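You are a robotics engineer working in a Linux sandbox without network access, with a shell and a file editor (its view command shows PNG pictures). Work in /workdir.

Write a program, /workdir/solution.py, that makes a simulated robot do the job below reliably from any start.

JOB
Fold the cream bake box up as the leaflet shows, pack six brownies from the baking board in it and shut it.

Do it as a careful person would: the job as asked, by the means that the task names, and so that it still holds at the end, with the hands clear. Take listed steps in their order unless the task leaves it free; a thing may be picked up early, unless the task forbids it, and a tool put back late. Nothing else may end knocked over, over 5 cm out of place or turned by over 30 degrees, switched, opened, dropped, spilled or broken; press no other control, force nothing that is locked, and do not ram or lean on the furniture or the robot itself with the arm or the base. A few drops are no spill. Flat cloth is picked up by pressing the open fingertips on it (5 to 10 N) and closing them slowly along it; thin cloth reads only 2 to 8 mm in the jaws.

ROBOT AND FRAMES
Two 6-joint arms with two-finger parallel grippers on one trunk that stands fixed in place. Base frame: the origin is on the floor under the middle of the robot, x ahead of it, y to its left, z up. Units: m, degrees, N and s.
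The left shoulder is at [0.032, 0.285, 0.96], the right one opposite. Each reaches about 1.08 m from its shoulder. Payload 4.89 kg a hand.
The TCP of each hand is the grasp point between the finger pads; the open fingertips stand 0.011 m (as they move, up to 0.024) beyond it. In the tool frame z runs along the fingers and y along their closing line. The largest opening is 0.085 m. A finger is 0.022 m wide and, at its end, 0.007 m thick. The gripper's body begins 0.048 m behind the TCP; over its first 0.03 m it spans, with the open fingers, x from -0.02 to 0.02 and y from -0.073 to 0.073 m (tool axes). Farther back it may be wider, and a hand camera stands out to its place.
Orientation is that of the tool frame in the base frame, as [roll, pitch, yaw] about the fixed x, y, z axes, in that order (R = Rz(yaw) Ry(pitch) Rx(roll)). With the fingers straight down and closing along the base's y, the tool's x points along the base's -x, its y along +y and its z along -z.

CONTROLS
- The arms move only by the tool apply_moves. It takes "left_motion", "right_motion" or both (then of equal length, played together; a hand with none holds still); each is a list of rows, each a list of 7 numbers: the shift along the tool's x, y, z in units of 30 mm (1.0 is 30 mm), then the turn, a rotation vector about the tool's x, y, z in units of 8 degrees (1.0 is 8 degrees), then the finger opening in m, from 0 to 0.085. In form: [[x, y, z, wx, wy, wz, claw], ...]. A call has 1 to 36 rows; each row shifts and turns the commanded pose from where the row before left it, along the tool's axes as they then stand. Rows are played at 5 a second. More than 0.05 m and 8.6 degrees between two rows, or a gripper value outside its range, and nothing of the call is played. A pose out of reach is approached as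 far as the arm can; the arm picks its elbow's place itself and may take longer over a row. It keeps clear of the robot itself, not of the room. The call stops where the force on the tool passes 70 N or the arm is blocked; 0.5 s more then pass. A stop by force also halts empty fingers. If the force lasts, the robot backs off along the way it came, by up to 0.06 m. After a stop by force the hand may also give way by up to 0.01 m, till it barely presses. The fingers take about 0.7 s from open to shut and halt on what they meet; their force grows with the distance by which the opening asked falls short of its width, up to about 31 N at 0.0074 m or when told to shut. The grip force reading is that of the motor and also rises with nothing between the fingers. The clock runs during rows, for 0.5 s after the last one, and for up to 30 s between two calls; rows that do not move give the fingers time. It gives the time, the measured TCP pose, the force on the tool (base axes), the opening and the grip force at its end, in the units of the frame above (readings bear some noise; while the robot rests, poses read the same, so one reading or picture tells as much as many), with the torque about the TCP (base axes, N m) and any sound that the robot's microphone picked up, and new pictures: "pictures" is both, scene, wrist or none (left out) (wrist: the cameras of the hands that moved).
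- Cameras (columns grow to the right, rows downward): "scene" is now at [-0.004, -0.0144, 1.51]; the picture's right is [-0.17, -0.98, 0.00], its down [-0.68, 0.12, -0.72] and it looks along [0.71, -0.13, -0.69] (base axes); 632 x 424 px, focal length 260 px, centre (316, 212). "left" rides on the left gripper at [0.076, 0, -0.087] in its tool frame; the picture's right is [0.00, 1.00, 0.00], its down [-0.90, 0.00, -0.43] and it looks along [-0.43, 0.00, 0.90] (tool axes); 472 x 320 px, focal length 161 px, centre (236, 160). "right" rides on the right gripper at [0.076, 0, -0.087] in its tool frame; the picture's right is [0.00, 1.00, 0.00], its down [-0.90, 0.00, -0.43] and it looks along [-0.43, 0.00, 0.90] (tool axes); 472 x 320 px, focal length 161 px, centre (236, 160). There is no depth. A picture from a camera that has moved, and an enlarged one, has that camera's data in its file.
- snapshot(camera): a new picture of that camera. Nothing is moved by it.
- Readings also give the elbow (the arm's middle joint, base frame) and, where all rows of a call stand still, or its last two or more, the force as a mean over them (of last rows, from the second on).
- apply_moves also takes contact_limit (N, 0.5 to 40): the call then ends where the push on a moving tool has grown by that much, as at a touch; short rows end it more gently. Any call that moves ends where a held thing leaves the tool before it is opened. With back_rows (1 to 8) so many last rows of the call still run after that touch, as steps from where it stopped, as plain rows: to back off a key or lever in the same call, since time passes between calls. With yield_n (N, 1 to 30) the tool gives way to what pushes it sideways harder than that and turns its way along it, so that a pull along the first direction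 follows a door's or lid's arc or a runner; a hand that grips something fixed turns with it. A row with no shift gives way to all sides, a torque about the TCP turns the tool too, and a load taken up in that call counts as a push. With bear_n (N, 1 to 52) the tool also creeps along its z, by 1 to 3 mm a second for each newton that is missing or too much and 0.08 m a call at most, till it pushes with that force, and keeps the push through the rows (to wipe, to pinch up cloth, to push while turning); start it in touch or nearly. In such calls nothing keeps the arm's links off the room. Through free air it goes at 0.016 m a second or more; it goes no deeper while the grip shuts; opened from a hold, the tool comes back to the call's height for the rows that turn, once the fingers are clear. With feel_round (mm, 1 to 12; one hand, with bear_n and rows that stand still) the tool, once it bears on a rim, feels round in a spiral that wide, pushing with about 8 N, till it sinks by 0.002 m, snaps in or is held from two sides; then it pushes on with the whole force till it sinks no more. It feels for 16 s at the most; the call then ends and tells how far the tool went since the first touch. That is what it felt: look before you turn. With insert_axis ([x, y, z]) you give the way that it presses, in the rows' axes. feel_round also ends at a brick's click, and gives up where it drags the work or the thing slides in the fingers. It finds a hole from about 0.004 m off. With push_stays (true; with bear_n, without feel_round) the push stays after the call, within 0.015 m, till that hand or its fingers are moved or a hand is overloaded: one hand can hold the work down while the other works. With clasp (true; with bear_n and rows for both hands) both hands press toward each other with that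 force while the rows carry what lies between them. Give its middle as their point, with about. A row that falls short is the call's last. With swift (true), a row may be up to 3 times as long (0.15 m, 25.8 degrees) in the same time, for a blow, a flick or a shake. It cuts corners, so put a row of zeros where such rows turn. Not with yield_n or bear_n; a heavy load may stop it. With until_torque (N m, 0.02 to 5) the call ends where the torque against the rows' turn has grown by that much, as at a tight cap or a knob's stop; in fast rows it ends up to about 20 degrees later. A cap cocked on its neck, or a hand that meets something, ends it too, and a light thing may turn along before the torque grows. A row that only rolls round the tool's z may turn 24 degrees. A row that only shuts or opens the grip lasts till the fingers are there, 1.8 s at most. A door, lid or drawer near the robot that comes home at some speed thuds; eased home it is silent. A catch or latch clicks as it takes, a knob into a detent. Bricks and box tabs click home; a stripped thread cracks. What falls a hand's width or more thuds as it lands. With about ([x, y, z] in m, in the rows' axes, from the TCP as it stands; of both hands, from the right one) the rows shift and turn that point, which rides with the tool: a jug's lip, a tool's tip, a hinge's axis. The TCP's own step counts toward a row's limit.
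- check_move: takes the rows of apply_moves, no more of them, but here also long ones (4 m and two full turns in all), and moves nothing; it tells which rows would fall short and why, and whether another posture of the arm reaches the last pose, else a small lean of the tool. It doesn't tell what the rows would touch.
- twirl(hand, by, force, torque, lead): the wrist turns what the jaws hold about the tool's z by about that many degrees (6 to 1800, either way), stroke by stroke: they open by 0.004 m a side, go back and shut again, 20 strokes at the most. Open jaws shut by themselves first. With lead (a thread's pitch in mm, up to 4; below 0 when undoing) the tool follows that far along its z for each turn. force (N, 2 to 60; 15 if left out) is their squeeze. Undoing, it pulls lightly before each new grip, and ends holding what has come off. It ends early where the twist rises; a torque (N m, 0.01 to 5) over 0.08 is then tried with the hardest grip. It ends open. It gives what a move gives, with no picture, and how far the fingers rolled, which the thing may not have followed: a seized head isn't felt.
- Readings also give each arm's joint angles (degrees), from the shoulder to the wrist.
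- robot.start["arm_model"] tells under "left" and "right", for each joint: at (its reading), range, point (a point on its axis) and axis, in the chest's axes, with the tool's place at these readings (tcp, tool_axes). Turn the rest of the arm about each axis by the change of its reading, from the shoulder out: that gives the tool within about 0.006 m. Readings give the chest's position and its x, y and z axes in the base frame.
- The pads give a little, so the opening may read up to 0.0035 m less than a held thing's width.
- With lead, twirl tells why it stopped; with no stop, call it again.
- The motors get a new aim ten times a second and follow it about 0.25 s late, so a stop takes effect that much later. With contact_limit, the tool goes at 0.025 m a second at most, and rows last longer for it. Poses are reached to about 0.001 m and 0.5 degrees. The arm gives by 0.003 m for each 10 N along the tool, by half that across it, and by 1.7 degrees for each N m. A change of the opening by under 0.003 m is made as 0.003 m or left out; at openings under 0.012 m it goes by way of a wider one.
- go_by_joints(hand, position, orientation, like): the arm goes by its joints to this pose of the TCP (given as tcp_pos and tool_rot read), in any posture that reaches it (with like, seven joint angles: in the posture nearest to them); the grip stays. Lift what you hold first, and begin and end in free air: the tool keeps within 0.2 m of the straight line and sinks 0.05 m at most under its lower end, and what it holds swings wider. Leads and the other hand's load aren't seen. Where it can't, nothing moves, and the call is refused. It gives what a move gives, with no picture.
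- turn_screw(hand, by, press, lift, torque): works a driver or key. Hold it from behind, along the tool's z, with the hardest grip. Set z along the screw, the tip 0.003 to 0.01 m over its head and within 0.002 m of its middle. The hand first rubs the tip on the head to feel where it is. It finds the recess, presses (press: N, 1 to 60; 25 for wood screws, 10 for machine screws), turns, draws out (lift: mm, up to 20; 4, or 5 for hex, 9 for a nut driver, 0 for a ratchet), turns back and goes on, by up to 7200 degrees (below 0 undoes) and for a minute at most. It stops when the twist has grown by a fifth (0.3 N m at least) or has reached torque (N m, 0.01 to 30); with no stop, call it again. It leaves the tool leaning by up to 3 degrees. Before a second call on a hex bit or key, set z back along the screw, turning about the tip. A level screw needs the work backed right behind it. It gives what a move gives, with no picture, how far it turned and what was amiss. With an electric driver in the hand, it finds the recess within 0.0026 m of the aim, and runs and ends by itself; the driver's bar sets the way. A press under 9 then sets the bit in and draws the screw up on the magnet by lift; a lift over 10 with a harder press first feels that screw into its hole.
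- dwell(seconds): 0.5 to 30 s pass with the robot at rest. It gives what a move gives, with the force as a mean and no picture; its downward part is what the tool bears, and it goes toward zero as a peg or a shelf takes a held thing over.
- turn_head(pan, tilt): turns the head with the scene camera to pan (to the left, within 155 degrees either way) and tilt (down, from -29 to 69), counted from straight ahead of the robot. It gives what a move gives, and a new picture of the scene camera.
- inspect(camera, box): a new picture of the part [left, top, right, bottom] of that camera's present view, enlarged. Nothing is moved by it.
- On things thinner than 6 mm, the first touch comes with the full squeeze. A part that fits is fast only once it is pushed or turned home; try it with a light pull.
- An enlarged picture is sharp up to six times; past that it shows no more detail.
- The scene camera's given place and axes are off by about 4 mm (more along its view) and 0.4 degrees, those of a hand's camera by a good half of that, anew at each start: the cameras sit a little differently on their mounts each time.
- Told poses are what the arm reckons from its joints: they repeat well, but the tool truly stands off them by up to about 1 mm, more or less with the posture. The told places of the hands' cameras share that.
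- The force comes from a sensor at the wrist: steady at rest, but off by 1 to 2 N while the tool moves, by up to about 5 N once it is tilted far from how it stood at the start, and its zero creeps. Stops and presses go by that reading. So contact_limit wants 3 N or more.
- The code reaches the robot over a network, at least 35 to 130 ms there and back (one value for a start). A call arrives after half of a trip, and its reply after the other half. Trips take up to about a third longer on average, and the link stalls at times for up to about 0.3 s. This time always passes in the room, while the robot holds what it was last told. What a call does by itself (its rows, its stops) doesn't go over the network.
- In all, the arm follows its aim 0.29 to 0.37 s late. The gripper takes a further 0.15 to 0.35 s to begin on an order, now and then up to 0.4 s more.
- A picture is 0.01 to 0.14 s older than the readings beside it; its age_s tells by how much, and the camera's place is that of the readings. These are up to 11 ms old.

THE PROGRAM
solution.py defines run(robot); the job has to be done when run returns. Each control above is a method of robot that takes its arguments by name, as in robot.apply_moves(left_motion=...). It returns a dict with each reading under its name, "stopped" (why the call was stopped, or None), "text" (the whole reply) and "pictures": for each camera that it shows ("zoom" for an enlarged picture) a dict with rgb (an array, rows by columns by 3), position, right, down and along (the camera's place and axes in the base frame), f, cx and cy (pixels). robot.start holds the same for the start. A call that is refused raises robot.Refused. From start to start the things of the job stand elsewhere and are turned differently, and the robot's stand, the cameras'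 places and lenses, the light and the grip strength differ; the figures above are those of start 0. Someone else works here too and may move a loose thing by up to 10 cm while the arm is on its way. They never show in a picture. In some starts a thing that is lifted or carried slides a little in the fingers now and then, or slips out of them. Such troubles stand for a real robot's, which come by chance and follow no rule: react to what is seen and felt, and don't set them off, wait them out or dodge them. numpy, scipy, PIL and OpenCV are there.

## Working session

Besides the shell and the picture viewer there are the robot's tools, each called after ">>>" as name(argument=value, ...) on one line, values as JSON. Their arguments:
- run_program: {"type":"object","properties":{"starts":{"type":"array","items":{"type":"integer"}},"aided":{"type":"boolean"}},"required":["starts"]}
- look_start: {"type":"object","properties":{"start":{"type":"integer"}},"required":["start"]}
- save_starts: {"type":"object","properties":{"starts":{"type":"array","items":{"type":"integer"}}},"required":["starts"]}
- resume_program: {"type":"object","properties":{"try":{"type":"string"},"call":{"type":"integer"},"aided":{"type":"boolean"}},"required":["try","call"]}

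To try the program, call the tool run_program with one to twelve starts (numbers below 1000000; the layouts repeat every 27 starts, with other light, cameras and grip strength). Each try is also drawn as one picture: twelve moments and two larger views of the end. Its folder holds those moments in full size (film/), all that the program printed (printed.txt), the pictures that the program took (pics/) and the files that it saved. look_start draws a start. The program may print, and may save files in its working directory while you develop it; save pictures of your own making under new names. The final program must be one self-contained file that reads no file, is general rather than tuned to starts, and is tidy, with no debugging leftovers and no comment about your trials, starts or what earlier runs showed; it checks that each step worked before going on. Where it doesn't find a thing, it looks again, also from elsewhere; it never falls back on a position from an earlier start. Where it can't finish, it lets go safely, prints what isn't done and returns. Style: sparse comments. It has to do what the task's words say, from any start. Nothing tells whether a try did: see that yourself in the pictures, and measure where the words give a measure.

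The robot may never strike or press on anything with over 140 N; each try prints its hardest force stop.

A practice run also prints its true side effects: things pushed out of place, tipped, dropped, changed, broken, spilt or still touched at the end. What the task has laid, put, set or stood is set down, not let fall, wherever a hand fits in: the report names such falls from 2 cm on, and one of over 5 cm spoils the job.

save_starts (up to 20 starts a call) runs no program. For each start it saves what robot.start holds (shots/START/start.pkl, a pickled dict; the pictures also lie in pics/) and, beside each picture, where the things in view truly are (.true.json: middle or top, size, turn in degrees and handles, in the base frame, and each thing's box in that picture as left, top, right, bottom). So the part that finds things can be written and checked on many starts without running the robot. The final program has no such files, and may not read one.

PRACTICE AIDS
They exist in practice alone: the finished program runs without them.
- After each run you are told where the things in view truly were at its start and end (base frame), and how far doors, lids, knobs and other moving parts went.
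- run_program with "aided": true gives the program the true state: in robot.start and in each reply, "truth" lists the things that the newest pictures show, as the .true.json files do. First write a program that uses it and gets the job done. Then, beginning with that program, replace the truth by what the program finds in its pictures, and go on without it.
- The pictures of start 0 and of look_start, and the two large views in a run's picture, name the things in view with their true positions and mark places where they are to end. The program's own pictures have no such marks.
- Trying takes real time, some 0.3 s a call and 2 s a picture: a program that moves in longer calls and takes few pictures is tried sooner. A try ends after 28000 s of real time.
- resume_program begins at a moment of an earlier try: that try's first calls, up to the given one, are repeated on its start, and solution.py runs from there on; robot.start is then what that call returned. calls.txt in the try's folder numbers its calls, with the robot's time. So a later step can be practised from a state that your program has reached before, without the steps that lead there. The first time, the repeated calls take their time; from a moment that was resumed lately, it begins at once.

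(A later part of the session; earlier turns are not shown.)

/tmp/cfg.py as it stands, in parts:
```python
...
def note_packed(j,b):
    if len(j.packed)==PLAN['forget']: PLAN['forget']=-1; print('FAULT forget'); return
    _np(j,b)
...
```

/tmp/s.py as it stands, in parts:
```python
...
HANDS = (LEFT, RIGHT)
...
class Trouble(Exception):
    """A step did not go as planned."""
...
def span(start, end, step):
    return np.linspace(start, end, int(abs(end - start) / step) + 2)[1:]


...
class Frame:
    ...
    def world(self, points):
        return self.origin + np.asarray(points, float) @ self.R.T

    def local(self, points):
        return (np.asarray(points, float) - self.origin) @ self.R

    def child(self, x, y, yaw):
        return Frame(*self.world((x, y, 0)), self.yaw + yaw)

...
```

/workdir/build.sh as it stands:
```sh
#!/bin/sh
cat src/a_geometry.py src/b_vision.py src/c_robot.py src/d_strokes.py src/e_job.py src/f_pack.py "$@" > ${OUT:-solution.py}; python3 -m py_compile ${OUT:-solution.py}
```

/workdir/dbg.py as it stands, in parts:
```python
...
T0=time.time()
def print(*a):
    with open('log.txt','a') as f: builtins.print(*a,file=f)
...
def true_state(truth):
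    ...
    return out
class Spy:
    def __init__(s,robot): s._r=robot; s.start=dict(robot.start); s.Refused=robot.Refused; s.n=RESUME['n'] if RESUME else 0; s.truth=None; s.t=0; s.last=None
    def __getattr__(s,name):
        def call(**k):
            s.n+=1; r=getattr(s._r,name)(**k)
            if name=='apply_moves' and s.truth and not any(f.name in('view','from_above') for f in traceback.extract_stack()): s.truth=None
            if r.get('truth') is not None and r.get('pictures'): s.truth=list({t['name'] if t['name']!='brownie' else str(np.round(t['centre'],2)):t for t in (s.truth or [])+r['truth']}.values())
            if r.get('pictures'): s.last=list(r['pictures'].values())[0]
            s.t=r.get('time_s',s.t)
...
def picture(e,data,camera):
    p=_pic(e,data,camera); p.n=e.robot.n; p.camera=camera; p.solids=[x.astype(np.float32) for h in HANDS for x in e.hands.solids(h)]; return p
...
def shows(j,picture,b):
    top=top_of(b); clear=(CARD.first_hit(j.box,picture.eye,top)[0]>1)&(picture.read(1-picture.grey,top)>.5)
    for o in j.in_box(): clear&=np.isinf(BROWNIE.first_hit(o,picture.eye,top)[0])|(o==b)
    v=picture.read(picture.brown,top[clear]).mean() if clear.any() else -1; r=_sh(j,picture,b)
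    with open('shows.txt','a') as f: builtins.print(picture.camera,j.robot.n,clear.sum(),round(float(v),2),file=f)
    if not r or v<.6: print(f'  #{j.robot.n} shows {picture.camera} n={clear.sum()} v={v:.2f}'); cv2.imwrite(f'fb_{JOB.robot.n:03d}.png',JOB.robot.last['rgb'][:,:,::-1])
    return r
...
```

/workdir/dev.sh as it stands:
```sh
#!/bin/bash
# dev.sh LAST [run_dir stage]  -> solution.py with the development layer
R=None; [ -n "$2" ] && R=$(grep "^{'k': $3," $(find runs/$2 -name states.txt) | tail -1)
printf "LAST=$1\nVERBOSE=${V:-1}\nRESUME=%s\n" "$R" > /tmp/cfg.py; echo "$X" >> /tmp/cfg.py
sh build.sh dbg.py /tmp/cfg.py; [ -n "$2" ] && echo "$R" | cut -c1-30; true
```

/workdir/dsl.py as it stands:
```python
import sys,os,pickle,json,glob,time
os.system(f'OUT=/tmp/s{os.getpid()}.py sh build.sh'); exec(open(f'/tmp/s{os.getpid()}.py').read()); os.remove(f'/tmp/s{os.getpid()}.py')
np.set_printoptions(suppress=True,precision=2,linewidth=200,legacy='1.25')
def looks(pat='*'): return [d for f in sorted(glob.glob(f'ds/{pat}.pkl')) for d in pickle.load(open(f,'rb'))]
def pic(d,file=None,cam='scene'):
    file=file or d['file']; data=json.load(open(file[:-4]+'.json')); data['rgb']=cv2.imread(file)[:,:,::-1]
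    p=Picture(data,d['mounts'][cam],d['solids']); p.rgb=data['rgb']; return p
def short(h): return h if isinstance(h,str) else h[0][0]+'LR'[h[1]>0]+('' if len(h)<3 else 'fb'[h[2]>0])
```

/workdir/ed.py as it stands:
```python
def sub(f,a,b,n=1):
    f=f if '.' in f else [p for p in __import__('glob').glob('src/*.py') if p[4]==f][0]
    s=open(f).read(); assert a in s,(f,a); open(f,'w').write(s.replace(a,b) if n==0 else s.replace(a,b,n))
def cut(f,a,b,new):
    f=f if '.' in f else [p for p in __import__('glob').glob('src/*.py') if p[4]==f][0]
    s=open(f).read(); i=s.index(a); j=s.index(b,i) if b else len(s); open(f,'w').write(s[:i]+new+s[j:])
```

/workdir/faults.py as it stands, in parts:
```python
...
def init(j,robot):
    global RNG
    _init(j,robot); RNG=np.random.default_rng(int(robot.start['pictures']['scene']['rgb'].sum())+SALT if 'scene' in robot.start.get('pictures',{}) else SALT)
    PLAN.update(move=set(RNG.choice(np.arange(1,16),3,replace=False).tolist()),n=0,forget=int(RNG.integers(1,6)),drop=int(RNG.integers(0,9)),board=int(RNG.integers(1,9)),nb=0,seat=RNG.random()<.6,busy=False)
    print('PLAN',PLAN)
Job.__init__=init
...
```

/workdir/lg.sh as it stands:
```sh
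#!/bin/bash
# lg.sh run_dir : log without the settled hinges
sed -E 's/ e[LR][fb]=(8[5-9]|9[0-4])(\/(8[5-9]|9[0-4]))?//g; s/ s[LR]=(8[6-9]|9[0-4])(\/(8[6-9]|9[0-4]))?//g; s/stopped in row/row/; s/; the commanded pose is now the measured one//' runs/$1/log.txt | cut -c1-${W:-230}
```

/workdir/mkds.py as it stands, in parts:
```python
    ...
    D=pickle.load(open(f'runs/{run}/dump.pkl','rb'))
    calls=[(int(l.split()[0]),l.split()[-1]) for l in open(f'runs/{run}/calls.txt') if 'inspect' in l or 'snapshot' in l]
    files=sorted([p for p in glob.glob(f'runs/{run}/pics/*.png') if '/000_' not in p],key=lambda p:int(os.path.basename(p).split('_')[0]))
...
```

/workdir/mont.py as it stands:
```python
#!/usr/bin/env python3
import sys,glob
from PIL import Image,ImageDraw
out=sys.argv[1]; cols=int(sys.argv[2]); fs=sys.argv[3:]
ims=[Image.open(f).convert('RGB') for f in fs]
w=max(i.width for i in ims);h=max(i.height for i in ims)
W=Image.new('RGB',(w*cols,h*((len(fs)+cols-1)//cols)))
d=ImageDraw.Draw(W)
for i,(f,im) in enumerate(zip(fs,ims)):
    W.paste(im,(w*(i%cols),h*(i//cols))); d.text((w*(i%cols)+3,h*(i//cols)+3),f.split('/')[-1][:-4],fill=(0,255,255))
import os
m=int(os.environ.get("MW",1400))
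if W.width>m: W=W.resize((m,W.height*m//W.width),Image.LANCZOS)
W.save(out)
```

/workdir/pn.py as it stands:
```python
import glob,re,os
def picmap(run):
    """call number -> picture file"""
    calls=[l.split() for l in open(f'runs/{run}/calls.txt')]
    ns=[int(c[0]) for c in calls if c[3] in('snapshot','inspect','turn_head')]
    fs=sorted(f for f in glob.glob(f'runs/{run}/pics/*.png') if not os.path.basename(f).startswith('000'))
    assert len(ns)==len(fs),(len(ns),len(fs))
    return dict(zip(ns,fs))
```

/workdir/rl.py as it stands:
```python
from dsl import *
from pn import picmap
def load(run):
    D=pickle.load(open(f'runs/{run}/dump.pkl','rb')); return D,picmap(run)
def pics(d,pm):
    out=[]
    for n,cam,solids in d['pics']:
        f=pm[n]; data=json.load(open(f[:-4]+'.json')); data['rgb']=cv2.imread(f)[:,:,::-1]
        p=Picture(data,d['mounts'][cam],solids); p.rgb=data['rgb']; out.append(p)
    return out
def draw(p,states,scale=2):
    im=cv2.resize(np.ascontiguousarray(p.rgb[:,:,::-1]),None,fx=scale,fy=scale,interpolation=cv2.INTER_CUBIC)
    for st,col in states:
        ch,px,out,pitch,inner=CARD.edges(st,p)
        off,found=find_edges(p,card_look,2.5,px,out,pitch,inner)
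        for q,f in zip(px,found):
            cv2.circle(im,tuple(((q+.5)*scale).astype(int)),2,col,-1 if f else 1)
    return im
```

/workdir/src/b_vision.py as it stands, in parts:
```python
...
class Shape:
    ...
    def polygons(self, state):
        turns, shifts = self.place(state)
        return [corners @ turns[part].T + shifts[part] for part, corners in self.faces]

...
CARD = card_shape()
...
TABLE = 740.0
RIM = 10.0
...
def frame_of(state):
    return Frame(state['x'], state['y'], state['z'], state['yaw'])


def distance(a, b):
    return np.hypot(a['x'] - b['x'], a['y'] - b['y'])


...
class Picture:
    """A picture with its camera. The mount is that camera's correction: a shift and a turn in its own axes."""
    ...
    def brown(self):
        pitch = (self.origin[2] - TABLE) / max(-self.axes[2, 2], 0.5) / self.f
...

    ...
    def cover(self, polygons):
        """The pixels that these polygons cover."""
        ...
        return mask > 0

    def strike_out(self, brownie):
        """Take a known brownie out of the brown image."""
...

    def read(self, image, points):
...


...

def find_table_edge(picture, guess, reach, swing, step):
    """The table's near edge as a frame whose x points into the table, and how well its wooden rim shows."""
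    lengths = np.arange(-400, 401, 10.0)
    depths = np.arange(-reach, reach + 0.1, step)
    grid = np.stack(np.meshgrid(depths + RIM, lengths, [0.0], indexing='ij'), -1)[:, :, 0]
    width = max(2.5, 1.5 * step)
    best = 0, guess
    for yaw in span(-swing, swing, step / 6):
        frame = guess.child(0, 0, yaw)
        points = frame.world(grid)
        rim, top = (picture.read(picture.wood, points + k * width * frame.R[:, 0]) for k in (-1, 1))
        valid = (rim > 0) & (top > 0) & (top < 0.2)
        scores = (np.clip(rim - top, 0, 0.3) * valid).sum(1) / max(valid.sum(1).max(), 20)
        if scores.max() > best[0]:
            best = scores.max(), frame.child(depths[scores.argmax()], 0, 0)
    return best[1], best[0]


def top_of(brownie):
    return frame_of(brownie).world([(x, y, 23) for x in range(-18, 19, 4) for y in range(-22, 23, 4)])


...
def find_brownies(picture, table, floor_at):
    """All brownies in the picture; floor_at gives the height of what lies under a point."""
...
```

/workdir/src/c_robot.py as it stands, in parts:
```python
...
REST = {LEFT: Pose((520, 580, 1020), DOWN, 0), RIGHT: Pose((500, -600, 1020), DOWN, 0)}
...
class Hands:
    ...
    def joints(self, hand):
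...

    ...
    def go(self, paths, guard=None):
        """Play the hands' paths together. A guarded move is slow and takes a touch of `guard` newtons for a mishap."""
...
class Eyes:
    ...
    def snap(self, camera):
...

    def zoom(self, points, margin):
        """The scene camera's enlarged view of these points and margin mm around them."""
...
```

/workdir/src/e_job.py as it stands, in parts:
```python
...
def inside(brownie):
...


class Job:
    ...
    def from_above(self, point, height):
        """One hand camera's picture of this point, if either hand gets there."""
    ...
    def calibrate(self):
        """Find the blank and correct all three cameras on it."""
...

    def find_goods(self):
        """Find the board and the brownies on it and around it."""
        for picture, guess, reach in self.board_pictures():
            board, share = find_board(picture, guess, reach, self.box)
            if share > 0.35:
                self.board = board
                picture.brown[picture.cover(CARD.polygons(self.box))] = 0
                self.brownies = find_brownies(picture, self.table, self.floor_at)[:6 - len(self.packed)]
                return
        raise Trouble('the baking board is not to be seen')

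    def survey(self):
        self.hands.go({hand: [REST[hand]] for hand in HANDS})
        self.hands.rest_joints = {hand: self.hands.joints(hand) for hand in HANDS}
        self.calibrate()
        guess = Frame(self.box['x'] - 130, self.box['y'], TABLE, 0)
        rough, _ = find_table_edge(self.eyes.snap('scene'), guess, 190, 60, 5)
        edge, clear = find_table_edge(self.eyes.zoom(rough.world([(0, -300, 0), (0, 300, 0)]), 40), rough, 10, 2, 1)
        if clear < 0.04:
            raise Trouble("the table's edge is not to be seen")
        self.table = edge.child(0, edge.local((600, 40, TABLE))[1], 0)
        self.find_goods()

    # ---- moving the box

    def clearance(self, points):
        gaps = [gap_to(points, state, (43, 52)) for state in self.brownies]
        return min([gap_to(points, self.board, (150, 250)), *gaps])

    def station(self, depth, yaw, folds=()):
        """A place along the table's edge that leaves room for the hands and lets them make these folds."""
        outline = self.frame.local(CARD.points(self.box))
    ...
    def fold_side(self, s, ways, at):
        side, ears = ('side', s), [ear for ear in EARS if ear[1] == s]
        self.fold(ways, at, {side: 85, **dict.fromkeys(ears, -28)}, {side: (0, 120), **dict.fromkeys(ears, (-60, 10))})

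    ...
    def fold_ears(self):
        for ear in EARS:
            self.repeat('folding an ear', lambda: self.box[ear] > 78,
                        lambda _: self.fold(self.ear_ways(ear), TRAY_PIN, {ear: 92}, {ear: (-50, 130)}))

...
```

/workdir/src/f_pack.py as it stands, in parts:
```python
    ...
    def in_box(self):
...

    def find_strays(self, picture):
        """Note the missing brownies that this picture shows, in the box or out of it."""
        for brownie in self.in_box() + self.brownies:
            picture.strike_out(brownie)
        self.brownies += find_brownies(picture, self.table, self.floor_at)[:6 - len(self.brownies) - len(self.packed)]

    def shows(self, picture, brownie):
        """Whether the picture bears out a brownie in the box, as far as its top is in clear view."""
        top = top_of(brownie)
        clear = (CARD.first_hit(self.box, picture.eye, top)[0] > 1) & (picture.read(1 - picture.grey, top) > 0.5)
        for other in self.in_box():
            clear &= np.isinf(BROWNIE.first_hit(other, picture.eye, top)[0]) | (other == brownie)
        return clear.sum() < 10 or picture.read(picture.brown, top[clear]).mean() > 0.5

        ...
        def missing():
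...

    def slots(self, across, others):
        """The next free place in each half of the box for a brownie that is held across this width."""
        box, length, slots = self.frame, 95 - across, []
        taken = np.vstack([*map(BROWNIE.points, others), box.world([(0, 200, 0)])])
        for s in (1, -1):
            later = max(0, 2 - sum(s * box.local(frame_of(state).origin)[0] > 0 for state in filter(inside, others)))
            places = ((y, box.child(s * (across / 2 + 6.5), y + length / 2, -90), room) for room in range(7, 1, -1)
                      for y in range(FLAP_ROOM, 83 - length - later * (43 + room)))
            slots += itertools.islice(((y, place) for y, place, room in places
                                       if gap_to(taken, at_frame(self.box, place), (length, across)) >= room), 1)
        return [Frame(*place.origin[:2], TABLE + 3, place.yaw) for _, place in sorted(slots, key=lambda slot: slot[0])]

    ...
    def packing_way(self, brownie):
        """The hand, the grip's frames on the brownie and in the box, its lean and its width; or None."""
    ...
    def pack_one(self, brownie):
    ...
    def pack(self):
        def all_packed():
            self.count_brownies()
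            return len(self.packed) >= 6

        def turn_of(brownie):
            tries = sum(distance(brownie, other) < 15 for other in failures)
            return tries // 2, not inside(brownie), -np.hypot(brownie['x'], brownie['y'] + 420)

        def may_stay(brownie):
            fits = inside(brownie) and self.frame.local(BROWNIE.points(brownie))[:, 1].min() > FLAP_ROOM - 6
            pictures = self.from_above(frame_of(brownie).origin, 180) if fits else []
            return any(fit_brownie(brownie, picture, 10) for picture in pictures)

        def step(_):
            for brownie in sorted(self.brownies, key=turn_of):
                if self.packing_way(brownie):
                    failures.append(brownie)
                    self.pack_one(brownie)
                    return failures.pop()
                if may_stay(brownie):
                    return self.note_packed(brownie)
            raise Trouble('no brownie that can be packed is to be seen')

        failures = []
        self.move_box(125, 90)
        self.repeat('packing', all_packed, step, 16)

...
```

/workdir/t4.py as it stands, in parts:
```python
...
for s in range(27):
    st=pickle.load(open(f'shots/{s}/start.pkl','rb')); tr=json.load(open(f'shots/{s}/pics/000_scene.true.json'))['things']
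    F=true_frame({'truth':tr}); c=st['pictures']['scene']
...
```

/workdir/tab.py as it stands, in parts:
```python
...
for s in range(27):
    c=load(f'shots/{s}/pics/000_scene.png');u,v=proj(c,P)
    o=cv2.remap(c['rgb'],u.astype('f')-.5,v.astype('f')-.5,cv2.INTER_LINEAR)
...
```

View /tmp/a.png

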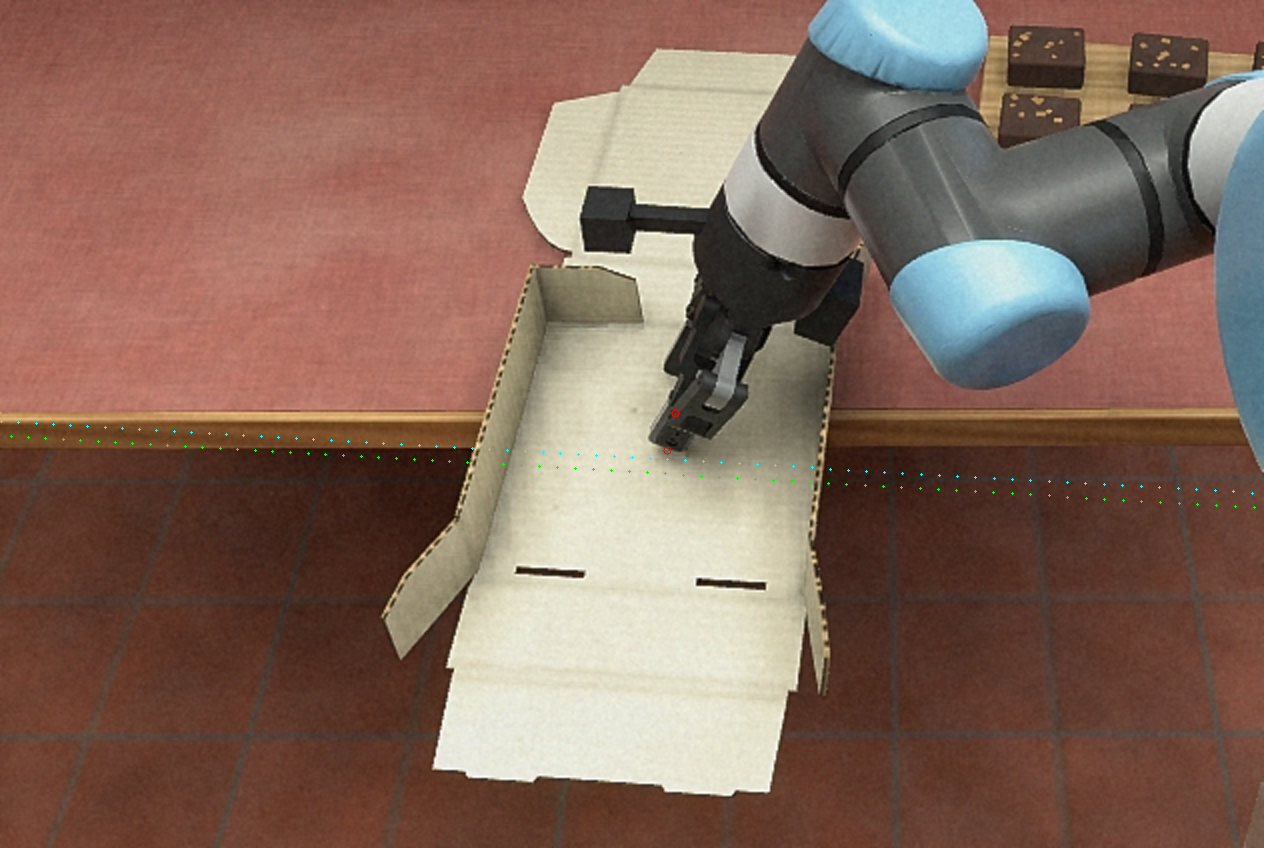

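```bash
cd /workdir; export OMP_NUM_THREADS=1; grep -H "  table \[" runs/04[1-9]*/log.txt runs/05*/log.txt | awk '{gsub(/\[|\]/," "); print $1,$3,$4,$6}' | sed 's/runs.//; s/.log.txt://' | tr '\n' '|'; echo; python3 - <<'E'
from rl import *
D,pm=load('052_start37')
S=[eval(l) for l in open('runs/052_start37/states.txt')]
print(open('runs/052_start37/calls.txt').read().split('\n')[23:31])
ims=[]
for n in (26,27):
    f=pm[n]; data=json.load(open(f[:-4]+'.json')); data['rgb']=cv2.imread(f)[:,:,::-1]
    p=Picture(data,np.array(S[0]['mounts']['scene']),[]); ims.append(np.hstack([data['rgb'][:,:,::-1],cv2.cvtColor((np.clip(p.wood*2,0,1)*255).astype(np.uint8),cv2.COLOR_GRAY2BGR)]))
    print(ims[-1].shape)
cv2.imwrite('/tmp/a.png',ims[0]);cv2.imwrite('/tmp/b.png',ims[1])
E
python3 mont.py /tmp/m.png 1 /tmp/a.png /tmp/b.png
```

```text
041_start0 615.3 40. 0.1|041_start1 666.2 40.4 0.3|041_start12 617. 40.1 0.2|041_start14 472.3 168.5 -45.2|041_start17 664.1 39.8 -0.2|041_start20 616.2 40. 0.2|041_start22 666.2 40.2 0.2|041_start3 616.3 40. 0.2|041_start5 615.6 40. 0.0|042_start1 666.2 40.4 0.3|042_start17 663.9 39.8 -0.2|042_start20 616.2 40. 0.2|042_start3 616.4 40. 0.2|042_start5 615.7 40. -0.0|042_start8 616.2 40. 0.2|043_start1 666.2 40.4 0.3|043_start10 664. 41.8 1.6|043_start11 616.4 40. -0.2|043_start14 472.4 168.4 -45.2|043_start20 616.2 40. 0.2|043_start3 616.3 40. 0.2|043_start4 666.6 39.8 -0.2|043_start6 616.4 40. 0.2|043_start7 616.8 39.9 -0.2|043_start9 616.6 40. 0.0|044_start10 664. 41.8 1.6|044_start13 615.5 40. 0.2|044_start15 616.5 40. -0.0|044_start16 617.5 40.1 0.3|044_start18 616.3 40. 0.2|044_start19 615.9 40. -0.2|044_start20 616.1 40. 0.2|044_start21 613.8 39.9 -0.5|044_start23 615.6 40. 0.2|044_start24 665.4 40.2 0.2|044_start25 615.9 40. -0.2|044_start26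 617.3 40.1 0.5|045_start26 617.3 40.1 0.5|045_start28 666.8 39.8 -0.2|045_start32 616.5 40. -0.0|045_start35 616.1 40. -0.2|045_start38 617.5 40.2 0.5|045_start39 615.5 40. -0.2|045_start41 473.2 165.4 -44.7|045_start42 616.1 40. -0.2|045_start44 666.5 40.4 0.3|045_start47 616.9 40.1 0.2|045_start49 666.2 40. -0.0|045_start52 616.4 40. 0.2|048_start26 617.3 40.1 0.5|048_start27 616. 40.1 0.3|048_start29 617. 39.9 -0.2|048_start30 616.2 40. -0.1|048_start31 666.3 40.2 0.2|048_start33 617.1 40.1 0.3|048_start34 616.5 40. -0.0|048_start36 615.7 40. 0.2|048_start39 616.3 40. -0.0|048_start40 616.4 40. 0.2|048_start41 473.3 165.3 -44.7|048_start42 616.3 40. -0.2|052_start37 625.5 38.1 -4.2|052_start43 616. 40. 0.0|052_start45 616. 40. 0.2|052_start46 617.1 39.9 -0.2|052_start48 617.1 40.1 0.3|052_start50 616.2 40. -0.0|
['24 32.8 s inspect', '25 32.9 s inspect', '26 33.5 s snapshot', '27 33.8 s inspect', '28 35.0 s apply_moves', '29 35.1 s snapshot', '30 35.6 s inspect', '31 37.6 s apply_moves']
(424, 1264, 3)
(424, 1264, 3)
```

View /tmp/m.png

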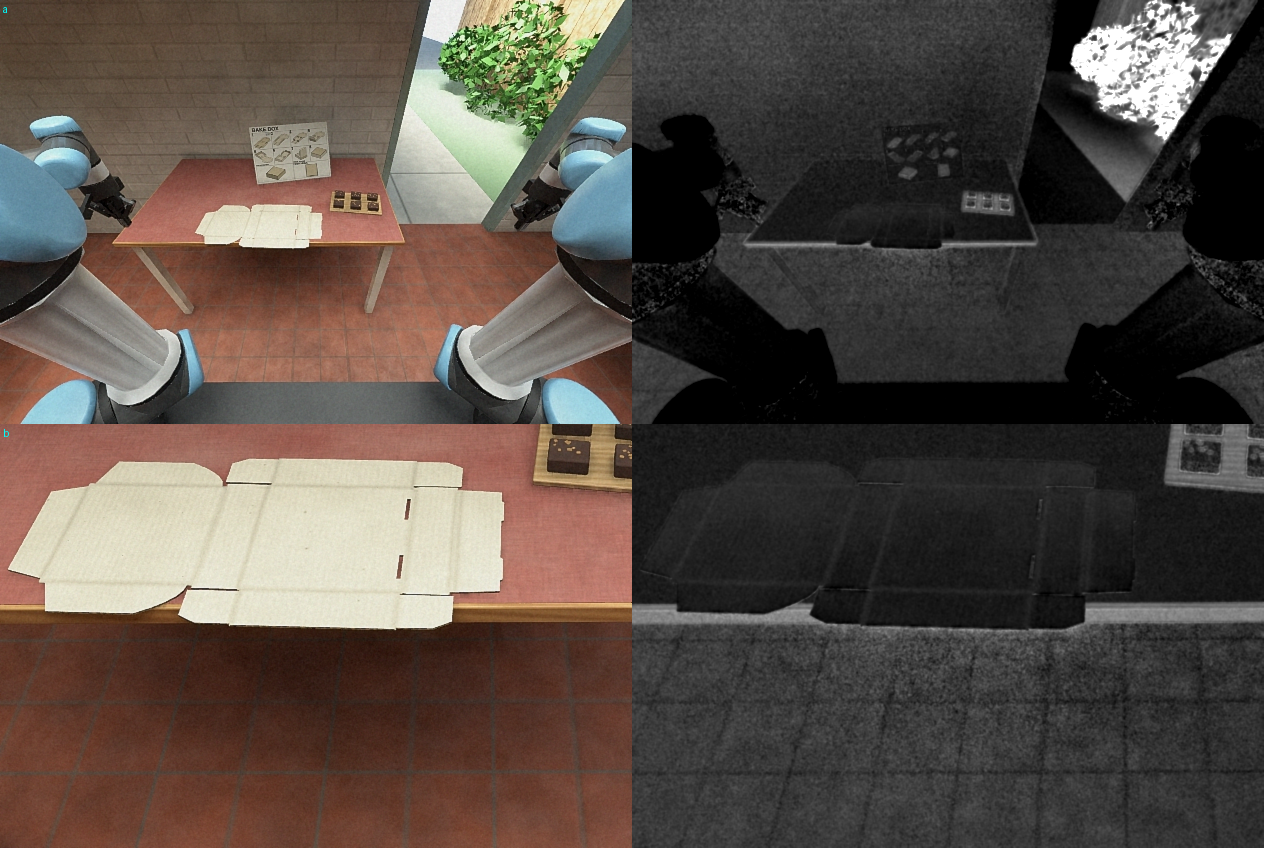

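```bash
cd /workdir; export OMP_NUM_THREADS=1; ls shots | tr '\n' ' '; echo; for d in runs/*; do [ -f $d/pics/000_scene.png ] && echo -n "${d#runs/} "; done; echo; cat ed.py; ls shots/1 shots/1/pics
```

```text
0 1 10 11 12 13 14 15 16 17 18 19 2 20 21 22 23 24 25 26 3 4 5 6 7 8 9 
048_start26 048_start27 048_start29 048_start30 048_start31 048_start33 048_start34 048_start36 048_start39 048_start40 048_start41 048_start42 052_start37 052_start43 052_start45 052_start46 052_start48 052_start50 
def sub(f,a,b,n=1):
    f=f if '.' in f else [p for p in __import__('glob').glob('src/*.py') if p[4]==f][0]
    s=open(f).read(); assert a in s,(f,a); open(f,'w').write(s.replace(a,b) if n==0 else s.replace(a,b,n))
def cut(f,a,b,new):
    f=f if '.' in f else [p for p in __import__('glob').glob('src/*.py') if p[4]==f][0]
    s=open(f).read(); i=s.index(a); j=s.index(b,i) if b else len(s); open(f,'w').write(s[:i]+new+s[j:])
shots/1:
pics
start.pkl

shots/1/pics:
000_left.json
000_left.png
000_left.true.json
000_right.json
000_right.png
000_right.true.json
000_scene.json
000_scene.png
000_scene.true.json
```

```bash
cd /workdir; export OMP_NUM_THREADS=1; python3 - <<'E'
from ed import *
cut('b','def find_table_edge','def top_of','''def find_table_edge(picture, guess, reach, swing, step, box):
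    """The table's near edge as a frame whose x points into the table, and how well its wooden rim shows."""
    lengths = np.arange(-500, 501, 10.0)
    depths = np.arange(-reach, reach + 0.1, step)
    grid = np.stack(np.meshgrid(depths + RIM, lengths, [0.0], indexing='ij'), -1)[:, :, 0]
    width = max(2.5, 1.5 * step)
    bare = 1 - cv2.dilate(np.maximum(picture.cover(CARD.polygons(box)), picture.grey), np.ones((5, 5)))
    best = 0, guess
    for yaw in span(-swing, swing, step / 6):
        frame = guess.child(0, 0, yaw)
        sides = [frame.world(grid) + k * width * frame.R[:, 0] for k in (-1, 1)]
        rim, top = (picture.read(picture.wood, points) for points in sides)
        valid = (top < 0.13) & (picture.read(bare, np.array(sides)).min(0) > 0.99)
        scores = (np.clip(rim - top, 0, 0.3) * valid).sum(1) / 40
        if scores.max() > best[0]:
            best = scores.max(), frame.child(depths[scores.argmax()], 0, 0)
    return best[1], best[0]


''')
E
cat > evt.py <<'E'
from rl import *
exec(open('dbg.py').read().split('class Spy')[0].split('NAMES=')[0].replace('def print','def _p')); src=open('dbg.py').read(); exec('NAMES='+src.split('NAMES=',1)[1].split('class Spy')[0])
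def P(f,m):
    data=json.load(open(f[:-4]+'.json')); data['rgb']=cv2.imread(f)[:,:,::-1]; return Picture(data,m,[])
def show(e): 
    t=e.child(0,e.local((600,40,TABLE))[1],0); return f'{t.origin[0]:.1f},{t.yaw:.1f}'
flat={h:0. for h in CARD.hinges}
for s in range(27):
    p=P(f'shots/{s}/pics/000_scene.png',np.zeros(6)); T=json.load(open(f'shots/{s}/pics/000_scene.true.json'))
    T=T if isinstance(T,list) else next(v for v in T.values() if isinstance(v,list))
    box={**flat,'z':TABLE,**true_state(T)}
    if 'x' not in box: print(s,'no box'); continue
    e,c=find_table_edge(p,Frame(box['x']-130,box['y'],TABLE,0),190,60,5,box); print(s,show(e),round(c,3),end=' | ')
print()
for run in sorted(os.path.basename(d) for d in glob.glob('runs/0[45]*') if os.path.exists(d+'/pics/000_scene.png') and os.path.exists(d+'/states.txt')):
    try: pm=picmap(run)
    except Exception: continue
    S=eval(open(f'runs/{run}/states.txt').readline()); 
    if S['k']!=1: continue
    calls=[l.split() for l in open(f'runs/{run}/calls.txt')]
    n=next(int(a[0]) for a,b,c in zip(calls[10:],calls[11:],calls[9:]) if a[3]=='snapshot' and b[3]=='inspect' and c[3]=='inspect')
    m=np.array(S['mounts']['scene']); box=S['box']
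    e,c=find_table_edge(P(pm[n],m),Frame(box['x']-130,box['y'],TABLE,0),190,60,5,box)
    f,d=find_table_edge(P(pm[n+1],m),e,10,2,1,box); print(run,show(e),round(c,3),show(f),round(d,3))
E
time python3 evt.py
```

```text
0 618.0,-0.4 0.21 | 1 675.4,-0.4 0.254 | 2 607.2,-0.4 0.383 | 3 622.3,0.4 0.223 | 4 656.7,-0.4 0.362 | 5 604.5,0.4 0.36 | 6 613.0,0.4 0.385 | 7 616.2,-0.4 0.408 | 8 601.4,-0.4 0.366 | 9 613.9,0.4 0.458 | 10 657.3,-0.4 0.212 | 11 608.7,0.4 0.372 | 12 622.0,0.4 0.409 | 13 609.3,-0.4 0.35 | 14 471.3,-45.1 0.436 | 15 608.4,-0.4 0.451 | 16 608.4,0.4 0.458 | 17 669.9,-0.4 0.203 | 18 613.3,-0.4 0.427 | 19 623.5,0.4 0.302 | 20 614.0,-0.4 0.36 | 21 614.7,-0.4 0.387 | 22 660.1,0.4 0.366 | 23 606.8,-0.4 0.406 | 24 654.4,-0.4 0.389 | 25 597.5,0.4 0.457 | 26 616.5,-0.4 0.315 | 
048_start26 614.1,0.4 0.342 617.3,0.5 0.201
048_start27 613.0,0.4 0.226 616.0,0.3 0.113
048_start29 613.0,-0.4 0.343 617.0,-0.2 0.219
048_start30 615.4,-0.4 0.241 616.1,-0.2 0.163
048_start31 662.5,0.4 0.325 666.3,0.2 0.282
048_start33 613.3,0.4 0.446 617.1,0.3 0.29
048_start34 616.4,-0.4 0.367 616.5,-0.0 0.261
048_start36 613.7,0.4 0.379 615.7,0.2 0.271
048_start39 612.4,-0.4 0.392 616.3,-0.0 0.269
048_start40 616.0,0.4 0.382 616.4,0.2 0.259
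048_start41 471.8,-44.3 0.407 473.3,-44.7 0.345
048_start42 613.9,-0.4 0.407 616.3,-0.2 0.268
052_start37 665.9,0.4 0.17 668.3,0.2 0.09
052_start43 615.6,-0.4 0.349 615.9,-0.0 0.289
052_start45 614.3,0.4 0.398 616.0,0.2 0.281
052_start46 613.8,-0.4 0.336 617.1,-0.2 0.217
052_start48 617.4,0.4 0.394 617.1,0.3 0.273
052_start50 611.3,-0.4 0.429 616.2,-0.0 0.263
real	0m13.059s
user	0m12.837s
sys	0m0.108s
```

```bash
cd /workdir; export OMP_NUM_THREADS=1; python3 - <<'E'
from ed import *
cut('e','    def survey(self):','    # ---- moving the box','''    def table_pictures(self, guess):
        yield self.eyes.snap('scene')
        yield from self.from_above(guess.origin, 400)

    def find_table(self):
        guess = Frame(self.box['x'] - 130, self.box['y'], TABLE, 0)
        for picture in self.table_pictures(guess):
            rough, _ = find_table_edge(picture, guess, 190, 60, 5, self.box)
            closer = self.eyes.zoom(rough.world([(0, -450, 0), (0, 450, 0)]), 40)
            edge, clear = find_table_edge(closer, rough, 14, 2, 1, self.box)
            if clear > 0.05:
                self.table = edge.child(0, edge.local((600, 40, TABLE))[1], 0)
                return
        raise Trouble("the table's edge is not to be seen")

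    def survey(self):
        self.hands.go({hand: [REST[hand]] for hand in HANDS})
        self.hands.rest_joints = {hand: self.hands.joints(hand) for hand in HANDS}
        self.calibrate()
        self.find_table()
        self.find_goods()

''')
sub('e',"{side: (0, 120), **dict.fromkeys(ears, (-60, 10))}","{side: (0, 92), **dict.fromkeys(ears, (-60, 10))}")
sub('e',"self.box[ear] > 78","self.box[ear] > 68")
E
W=200 bash lg.sh 052_start43 | sed -n '/== 7/,$p' | cut -c1-200 | head -70; head -1 runs/052_start43/log.txt
```

```text
== 7 pack #344 t=668 real=1033
   #345 ! row 2 (left hand): left
  #353 t=683 here e=(-2.5,0.2,-0.3) sup=0.95 d=1.0
  #359 t=695 look  sup=0.93 back=22 lid=-2 flap=91 wL=42 wR=42/42
  #364 t=698 out=6 in  true 
  #369 hover_over d=(-0.4,2.2,0) sup=0.98 err=(0.1,-0.1,z0,-0)
  #374 t=716 here e=(-0.9,1.2,0.0) sup=0.92 d=1.0
  #377 straighten d=(0.3,-0.2,-0) sup=0.85 err=(0.6,0.4,z0,-0)
  #383 t=728 out=5 in (33,-47)0 true (32,-47)
  #388 hover_over d=(0.8,1.4,-1) sup=1.00 err=(-0.5,0.3,z0,-0)
  #393 t=744 here e=(-1.6,0.8,-0.2) sup=0.92 d=1.5
FAULT drop
   #395 ! row 7 (right hand): the force on the tool changed by as much as was asked; the commanded pose now lies on the row's line, as far along as the tool got
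  #397 straighten None err=(-8.7,-7.4,z0,0)
FAULT forget
  #403 t=760 out=5 in (33,-47)0 true (-25,-56)
  #408 hover_over d=(0.4,0.9,-3) sup=0.96 err=(27.3,78.5,z0,-3)
  #413 t=776 here e=(-1.9,1.2,-0.2) sup=0.94 d=2.0
  #416 straighten d=(0.4,-0.6,-0) sup=0.62 err=(0.7,0.9,z0,-0)
  #422 t=788 out=4 in (33,-47)0 (-32,-5)0 true (-34,-5)
  #427 hover_over d=(1.3,0.6,-0) sup=0.96 err=(0.7,-0.2,z0,-0)
  #432 t=805 here e=(-1.5,0.9,-0.0) sup=0.94 d=1.2
  #435 straighten d=(1.0,-0.6,-0) sup=0.57 err=(0.2,0.9,z0,-0)
  #441 t=819 out=3 in (33,-47)0 (-32,-5)0 (32,3)0 true (-36,-5) (31,2)
  #446 hover_over d=(0.6,1.5,-1) sup=0.98 err=(-0.2,0.2,z0,-0)
  #451 t=835 here e=(-1.0,1.1,0.1) sup=0.95 d=0.9
  #454 straighten d=(5.8,-0.5,-0) sup=0.61 err=(6.2,-0.1,z0,-0)
  #461 t=852 out=2 in (33,-47)0 (-32,-5)0 (32,3)0 (-33,44)0 true (-36,-5) (-33,50)
  #466 hover_over d=(0.5,1.0,-0) sup=1.00 err=(0.1,-0.1,z0,-0)
  #471 t=868 here e=(-0.8,1.5,0.1) sup=0.99 d=1.4
  #474 straighten d=(6.3,0.0,0) sup=0.51 err=(4.6,-0.5,z0,0)
  #480 t=882 out=1 in (33,-47)0 (-32,-5)0 (32,3)0 (-33,44)0 (32,52)0 true (-36,-5) (33,51)
packing: no brownie that can be packed is to be seen; trying again
  #483 t=885 look  sup=0.95 back=22 lid=-1 flap=91 wL=41 wR=42/42
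  #488 t=887 out=1 in (33,-47)0 (-32,-5)0 (32,3)0 (-33,44)0 (32,52)0 true (-36,-5) (33,51)
packing: no brownie that can be packed is to be seen; trying again
  #491 t=890 look  sup=0.95 back=21 lid=-1 flap=91 wL=41 wR=42/42
  #496 t=892 out=1 in (33,-47)0 (-32,-5)0 (32,3)0 (-33,44)0 (32,52)0 true (-36,-5) (33,51)
packing: no brownie that can be packed is to be seen; trying again
  #499 t=895 look  sup=0.95 back=21 lid=-1 flap=91 wL=41 wR=42/42
  #504 t=898 out=1 in (33,-47)0 (-32,-5)0 (32,3)0 (-33,44)0 (32,52)0 true (-36,-5) (33,51)
packing: no brownie that can be packed is to be seen; trying again
  #507 t=901 look  sup=0.95 back=21 lid=-1 flap=91 wL=41 wR=42/42
  #512 t=903 out=1 in (33,-47)0 (-32,-5)0 (32,3)0 (-33,44)0 (32,52)0 true (-36,-5) (33,51)
packing: no brownie that can be packed is to be seen; trying again
  #515 t=906 look  sup=0.95 back=21 lid=-1 flap=91 wL=41 wR=42/42
  #520 t=908 out=1 in (33,-47)0 (-32,-5)0 (32,3)0 (-33,44)0 (32,52)0 true (-36,-5) (33,51)
packing: no brownie that can be packed is to be seen; trying again
  #523 t=911 look  sup=0.95 back=21 lid=-1 flap=91 wL=41 wR=42/42
  #528 t=914 out=1 in (33,-47)0 (-32,-5)0 (32,3)0 (-33,44)0 (32,52)0 true (-36,-5) (33,51)
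packing: no brownie that can be packed is to be seen; trying again
  #531 t=917 look  sup=0.95 back=21 lid=-1 flap=91 wL=41 wR=42/42
  #536 t=919 out=1 in (33,-47)0 (-32,-5)0 (32,3)0 (-33,44)0 (32,52)0 true (-36,-5) (33,51)
packing: no brownie that can be packed is to be seen; trying again
  #539 t=922 look  sup=0.95 back=21 lid=-1 flap=91 wL=41 wR=42/42
  #544 t=924 out=1 in (33,-47)0 (-32,-5)0 (32,3)0 (-33,44)0 (32,52)0 true (-36,-5) (33,51)
packing: no brownie that can be packed is to be seen; trying again
  #547 t=928 look  sup=0.95 back=21 lid=-1 flap=91 wL=41 wR=42/42
  #552 t=930 out=1 in (33,-47)0 (-32,-5)0 (32,3)0 (-33,44)0 (32,52)0 true (-36,-5) (33,51)
packing: no brownie that can be packed is to be seen; trying again
  #555 t=933 look  sup=0.95 back=21 lid=-1 flap=91 wL=41 wR=42/42
  #560 t=936 out=1 in (33,-47)0 (-32,-5)0 (32,3)0 (-33,44)0 (32,52)0 true (-36,-5) (33,51)
STOP pack Trouble('packing did not work')
== end #562 t=938 real=1391
PLAN {'move': {12, 6, 7}, 'n': 0, 'forget': 1, 'drop': 1, 'board': 1, 'nb': 0, 'seat': True, 'busy': False}
```

```bash
cd /workdir; W=200 bash lg.sh 052_start46 | sed -n '/== 7/,$p' | cut -c1-200 | head -60; head -1 runs/052_start46/log.txt
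```

```text
== 7 pack #357 t=687 real=1050
   #358 ! row 2 (left hand): left
  #366 t=703 here e=(1.7,-0.2,-0.3) sup=0.92 d=0.5
  #372 t=717 look  sup=0.91 back=23 lid=-2 flap=92 wL=43 wR=40
  #377 t=720 out=6 in  true 
  #382 hover_over d=(-1.0,-1.7,-0) sup=0.96 err=(-0.3,-0.1,z0,-1)
  #387 t=737 here e=(2.1,0.3,-0.3) sup=0.91 d=1.0
  #390 straighten d=(-1.0,0.2,0) sup=0.87 err=(-0.6,0.6,z0,-0)
  #396 t=752 out=5 in (32,-48)0 true (32,-47)
  #401 hover_over d=(-0.9,-1.9,-0) sup=0.96 err=(-0.8,0.2,z0,0)
  #406 t=768 here e=(2.0,-0.1,-0.3) sup=0.91 d=0.5
  #409 straighten d=(0.2,0.1,0) sup=0.92 err=(-0.8,-0.5,z0,-0)
  #415 t=781 out=4 in (32,-48)0 (-32,-48)0 true (35,-47) (-32,-49)
  #420 hover_over d=(-1.8,-1.4,-1) sup=0.96 err=(-0.6,0.1,z0,0)
   #424 ! row 3 (right hand): left
  #426 t=798 here e=(2.0,0.5,-0.2) sup=0.96 d=1.3
  #429 shows right n=64 v=0.03
  #435 t=811 out=4 in (32,-48)0 (-32,-48)0 true (35,-47) (-32,-49)
  #440 hover_over d=(-1.8,-1.2,-0) sup=1.00 err=(-1.1,-0.1,z0,-0)
  #445 t=828 here e=(2.1,0.4,-0.1) sup=0.94 d=1.3
  #448 straighten d=(0.5,-0.5,0) sup=0.68 err=(-0.2,0.3,z0,-0)
  #454 t=843 out=3 in (32,-48)0 (-32,-48)0 (32,2)0 true (35,-47) (-32,-49) (32,2)
  #459 hover_over d=(-0.7,-2.0,-1) sup=0.96 err=(-0.9,0.5,z0,-1)
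  #464 t=860 here e=(1.9,0.2,-0.2) sup=0.94 d=1.2
  #467 straighten d=(-0.1,-1.6,0) sup=0.64 err=(-0.2,0.1,z0,-0)
FAULT forget
  #473 t=874 out=3 in (32,-48)0 (-32,-48)0 (32,2)0 true (35,-47) (-32,-49) (33,2) (-34,2)
  #478 hover_over d=(20.2,-2.5,-1) sup=0.84 err=(0.1,-0.1,z0,-0)
packing: there is no way to take a brownie into the box; trying again
  #482 t=891 look  sup=0.92 back=22 lid=-2 flap=92 wL=43 wR=39
  #487 t=894 out=3 in (32,-48)0 (-32,-48)0 (32,2)0 true (35,-47) (-32,-48) (32,2) (-35,3)
  #492 hover_over d=(19.8,-2.1,-1) sup=0.82 err=(0.0,0.1,z0,-1)
packing: there is no way to take a brownie into the box; trying again
  #496 t=911 look  sup=0.94 back=22 lid=-2 flap=92 wL=43 wR=39
  #501 t=914 out=3 in (32,-48)0 (-32,-48)0 (32,2)0 true (35,-47) (-32,-48) (33,2) (-35,3)
  #506 hover_over d=(21.3,-2.3,-0) sup=0.75 err=(0.3,0.2,z0,-1)
packing: there is no way to take a brownie into the box; trying again
  #510 t=931 look  sup=0.93 back=22 lid=-2 flap=92 wL=43 wR=39
  #515 t=934 out=3 in (32,-48)0 (-32,-48)0 (32,2)0 true (35,-47) (-32,-48) (32,2) (-35,3)
  #520 hover_over d=(20.2,-2.1,-1) sup=0.86 err=(0.2,0.3,z0,-0)
packing: there is no way to take a brownie into the box; trying again
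  #524 t=950 look  sup=0.93 back=22 lid=-2 flap=92 wL=43 wR=39
  #529 t=953 out=3 in (32,-48)0 (-32,-48)0 (32,2)0 true (35,-47) (-32,-48) (33,2) (-34,3)
  #534 hover_over d=(21.1,2.2,89) sup=0.33 err=(-4.3,4.5,z0,-90)
packing: there is no way to take a brownie into the box; trying again
  #538 t=970 look  sup=0.93 back=22 lid=-2 flap=92 wL=43 wR=39
  #543 t=973 out=3 in (32,-48)0 (-32,-48)0 (32,2)0 true (35,-47) (-32,-48) (33,2) (-34,3)
  #548 hover_over d=(20.0,-1.9,-1) sup=0.85 err=(0.0,0.5,z0,-1)
packing: there is no way to take a brownie into the box; trying again
  #552 t=990 look  sup=0.94 back=22 lid=-2 flap=92 wL=43 wR=39
  #557 t=993 out=3 in (32,-48)0 (-32,-48)0 (32,2)0 true (35,-46) (-32,-48) (33,3) (-34,3)
  #562 hover_over None err=(-25.6,2.4,z0,1)
packing: the brownie is not where it was; trying again
  #566 t=1010 look  sup=0.94 back=22 lid=-2 flap=92 wL=43 wR=39
  #571 t=1013 out=3 in (32,-48)0 (-32,-48)0 (32,2)0 true (35,-46) (-32,-48) (33,3) (-34,3)
  #576 hover_over d=(20.2,-2.1,-1) sup=0.85 err=(-0.1,0.3,z0,-1)
packing: there is no way to take a brownie into the box; trying again
  #580 t=1030 look  sup=0.95 back=22 lid=-2 flap=92 wL=43 wR=39
  #585 t=1033 out=3 in (32,-48)0 (-32,-48)0 (32,2)0 true (35,-46) (-32,-48) (33,3) (-34,3)
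  #590 hover_over d=(19.6,-2.3,-0) sup=0.79 err=(-0.2,0.2,z0,-0)
PLAN {'move': {12, 4, 7}, 'n': 0, 'forget': 3, 'drop': 8, 'board': 6, 'nb': 0, 'seat': True, 'busy': False}
```

```bash
cd /workdir; export OMP_NUM_THREADS=1; python3 - <<'E'
from ed import *
cut('f','    def find_strays','    def shows','''    def find_strays(self, picture):
        """Note the missing brownies that this picture shows."""
        for brownie in self.in_box() + self.brownies:
            picture.strike_out(brownie)
        self.brownies += find_brownies(picture, self.table, self.floor_at)[:6 - len(self.brownies) - len(self.packed)]

''')
cut('f','''        self.find_goods()
        if missing():''','    def slots','''        self.find_goods()
        places = np.array([self.frame.origin, frame_of(self.board).origin])
        if missing():
            self.find_strays(self.beside_box(self.eyes.zoom(places, 260)))
        for place, height in zip(places[[0, 0, 1]], (200, 340, 340)):
            for picture in self.from_above(place, height) if missing() else []:
                self.find_strays(picture)

''')
sub('e','''    def find_goods(self):''','''    def beside_box(self, picture):
        picture.brown[picture.cover(CARD.polygons(self.box))] = 0
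        return picture

    def find_goods(self):''')
sub('e','''                picture.brown[picture.cover(CARD.polygons(self.box))] = 0
                self.brownies = find_brownies(picture, self.table, self.floor_at)[:6 - len(self.packed)]
''','''                found = find_brownies(self.beside_box(picture), self.table, self.floor_at)
                self.brownies = found[:6 - len(self.packed)]
''')
cut('f','        def turn_of(brownie):','        failures = []','''        def rounds(brownie):
            return sum(distance(brownie, other) < 15 for other in failures) // 2

        def turn_of(brownie):
            return not inside(brownie), rounds(brownie), -np.hypot(brownie['x'], brownie['y'] + 420)

        def step(_):
            for brownie in sorted(self.brownies, key=turn_of):
                if not (inside(brownie) and rounds(brownie)) and self.packing_way(brownie):
                    failures.append(brownie)
                    self.pack_one(brownie)
                    return failures.pop()
                if inside(brownie):
                    return self.note_packed(brownie)
            raise Trouble('no brownie that can be packed is to be seen')

''')
E
grep -n "FAULT\|== \|trying" runs/052_start46/log.txt | head -20; grep -n "FAULT\|== \|trying" runs/052_start43/log.txt | head -24;  W=200 bash lg.sh 052_start50 | sed -n '/== 8/,$p'
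```

```text
2:== 0 survey #0 t=0 real=0
7:== 1 fold_sides #30 t=38 real=55
19:FAULT move 4 pin [ 7.9 31.2  0. ] 11
24:folding a side: the box has been moved; trying again
34:== 2 fold_ears #126 t=204 real=302
36:FAULT move 7 pin [48.8 56.7  0. ] 15
43:folding an ear: the box has been moved; trying again
61:== 3 fold_front #210 t=356 real=518
67:== 4 seat_front #237 t=438 real=662
70:FAULT move 12 work [34.8 62.4  0. ] 6
75:locking the front wall: the box has been moved; trying again
78:FAULT seat
83:== 5 fold_lid_flaps #281 t=531 real=793
84:FAULT board
85:FAULT board
98:== 6 raise_lid #340 t=643 real=978
104:== 7 pack #357 t=687 real=1050
129:FAULT forget
132:packing: there is no way to take a brownie into the box; trying again
136:packing: there is no way to take a brownie into the box; trying again
2:== 0 survey #0 t=0 real=0
6:FAULT board
8:== 1 fold_sides #35 t=44 real=62
29:== 2 fold_ears #104 t=178 real=279
31:FAULT move 6 pin [58.2 62.9  0. ] 14
36:folding an ear: the box has been moved; trying again
39:FAULT move 7 carry [-19.7  42.4   0. ] 9
44:moving the box: the box has been moved; trying again
60:== 3 fold_front #202 t=350 real=518
66:== 4 seat_front #230 t=434 real=669
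69:FAULT move 12 work [11.6 32.5  0. ] -4
74:locking the front wall: the box has been moved; trying again
77:FAULT seat
82:== 5 fold_lid_flaps #274 t=527 real=796
95:== 6 raise_lid #327 t=626 real=965
101:== 7 pack #344 t=668 real=1033
112:FAULT drop
115:FAULT forget
133:packing: no brownie that can be packed is to be seen; trying again
136:packing: no brownie that can be packed is to be seen; trying again
139:packing: no brownie that can be packed is to be seen; trying again
142:packing: no brownie that can be packed is to be seen; trying again
145:packing: no brownie that can be packed is to be seen; trying again
148:packing: no brownie that can be packed is to be seen; trying again
== 8 shut #519 t=926 real=1394
  #526 t=932 here e=(-1.0,0.1,-0.1) sup=0.95 d=0.6
   #528 force {'l': [-3, 0, 22]}
  #529 t=937 here e=(-1.0,0.0,-0.1) sup=0.96 d=0.6
  #535 t=963 look e=(-1.0,-0.1,0.1) sup=0.90 back=38/38 lid=-0 flap=93 wL=42 wR=42
   #536 ! row 2 (left hand): left
  #543 t=980 here e=(-0.7,-0.3,0.2) sup=0.94 d=0.2
  #547 t=998 look  sup=0.96 back=92 lid=60 flap=93 wL=91 wR=95
  #550 t=1007 here e=(-0.9,1.7,0.1) sup=0.94 d=0.5
   #557 ! row 6 (right hand): the force on the tool changed by as much as was asked; the commanded pose now lies on the row's line, as far along as the tool got
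shutting the lid: row 6 (right hand): the force on the tool changed by as much as was asked; the commanded pose now lies on the row's line, as far along as the tool got; trying again
  #567 t=1043 look e=(-0.4,-0.2,-0.1) sup=0.86 back=89 lid=82/82 flap=93/94 wL=91/88 wR=95/88
  #570 t=1050 here e=(-0.1,1.7,0.2) sup=0.97 d=2.8
   #578 force {'r': [1, 0, 7]}
  #587 t=1092 look e=(-1.2,-0.6,-0.1) sup=0.83 back=88 lid=89/92 flap=94/89 wL=91/88 wR=95/88 eRb=83
== end #587 t=1092 real=1713
```

```bash
cd /workdir; export OMP_NUM_THREADS=1; X="SALT=0
$(cat faults.py | sed "s/^    print('PLAN',PLAN)/    PLAN.update(move=set(),seat=False,drop=int(RNG.integers(0,7))); print('PLAN',PLAN)/")" bash dev.sh 9; tail -45 solution.py | head -10; timeout 560 python3 dry.py 10 14 1 2>&1 | tail -5
```

```text
    PLAN.update(move=set(RNG.choice(np.arange(1,16),3,replace=False).tolist()),n=0,forget=int(RNG.integers(1,6)),drop=int(RNG.integers(0,9)),board=int(RNG.integers(1,9)),nb=0,seat=RNG.random()<.6,busy=False)
    PLAN.update(move=set(),seat=False,drop=int(RNG.integers(0,7))); print('PLAN',PLAN)
Job.__init__=init
_ap=Job.approach
def approach(j,ways):
    if not PLAN['busy'] and not j.hands.pressing:
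        PLAN['n']+=1
        if PLAN['n'] in PLAN['move']:
            PLAN['busy']=True; saved=dict(j.box); u=j.table.local(j.frame.origin)
            try:
10 |l r l @60 l l r|r l l l r r|r r r r v1|@20 l r1|@20 l16 l r r r l|l r|@20 l2 r20(33,-47) r12(-32,-48) r12(32,3) r12(-32,2) r12(32,53) r12(-32,52)|l r l r r l2 r2 v1 t=682 looks=74 cpu=5 
14 |l r l @200 l l r|r l l l r r|r2 r l1 l1 r1 v1|@180 l r|@160 l r l l r r l|r l2|@160 l l12(33,-48) r12(-33,-47) l12(32,3) r12(-32,2) l12(32,52) r12(-33,53)|r l3 l r l r r1 v1 t=715 looks=78 cpu=6 sides:leaflet-33 e_lid:leaflet-49 shut:leaflet-35
1 |l r l @140 l l r|r l l l r r|r r r r v1|@40 l r1|@40 l2 l r r r l|l r|@40 l2 r20(33,-47) r12(-32,-48) r12(32,3) r12(-32,2) r12(32,53) r12(-32,52)|l r l r r l2 r2 v1 t=685 looks=74 cpu=5 
```

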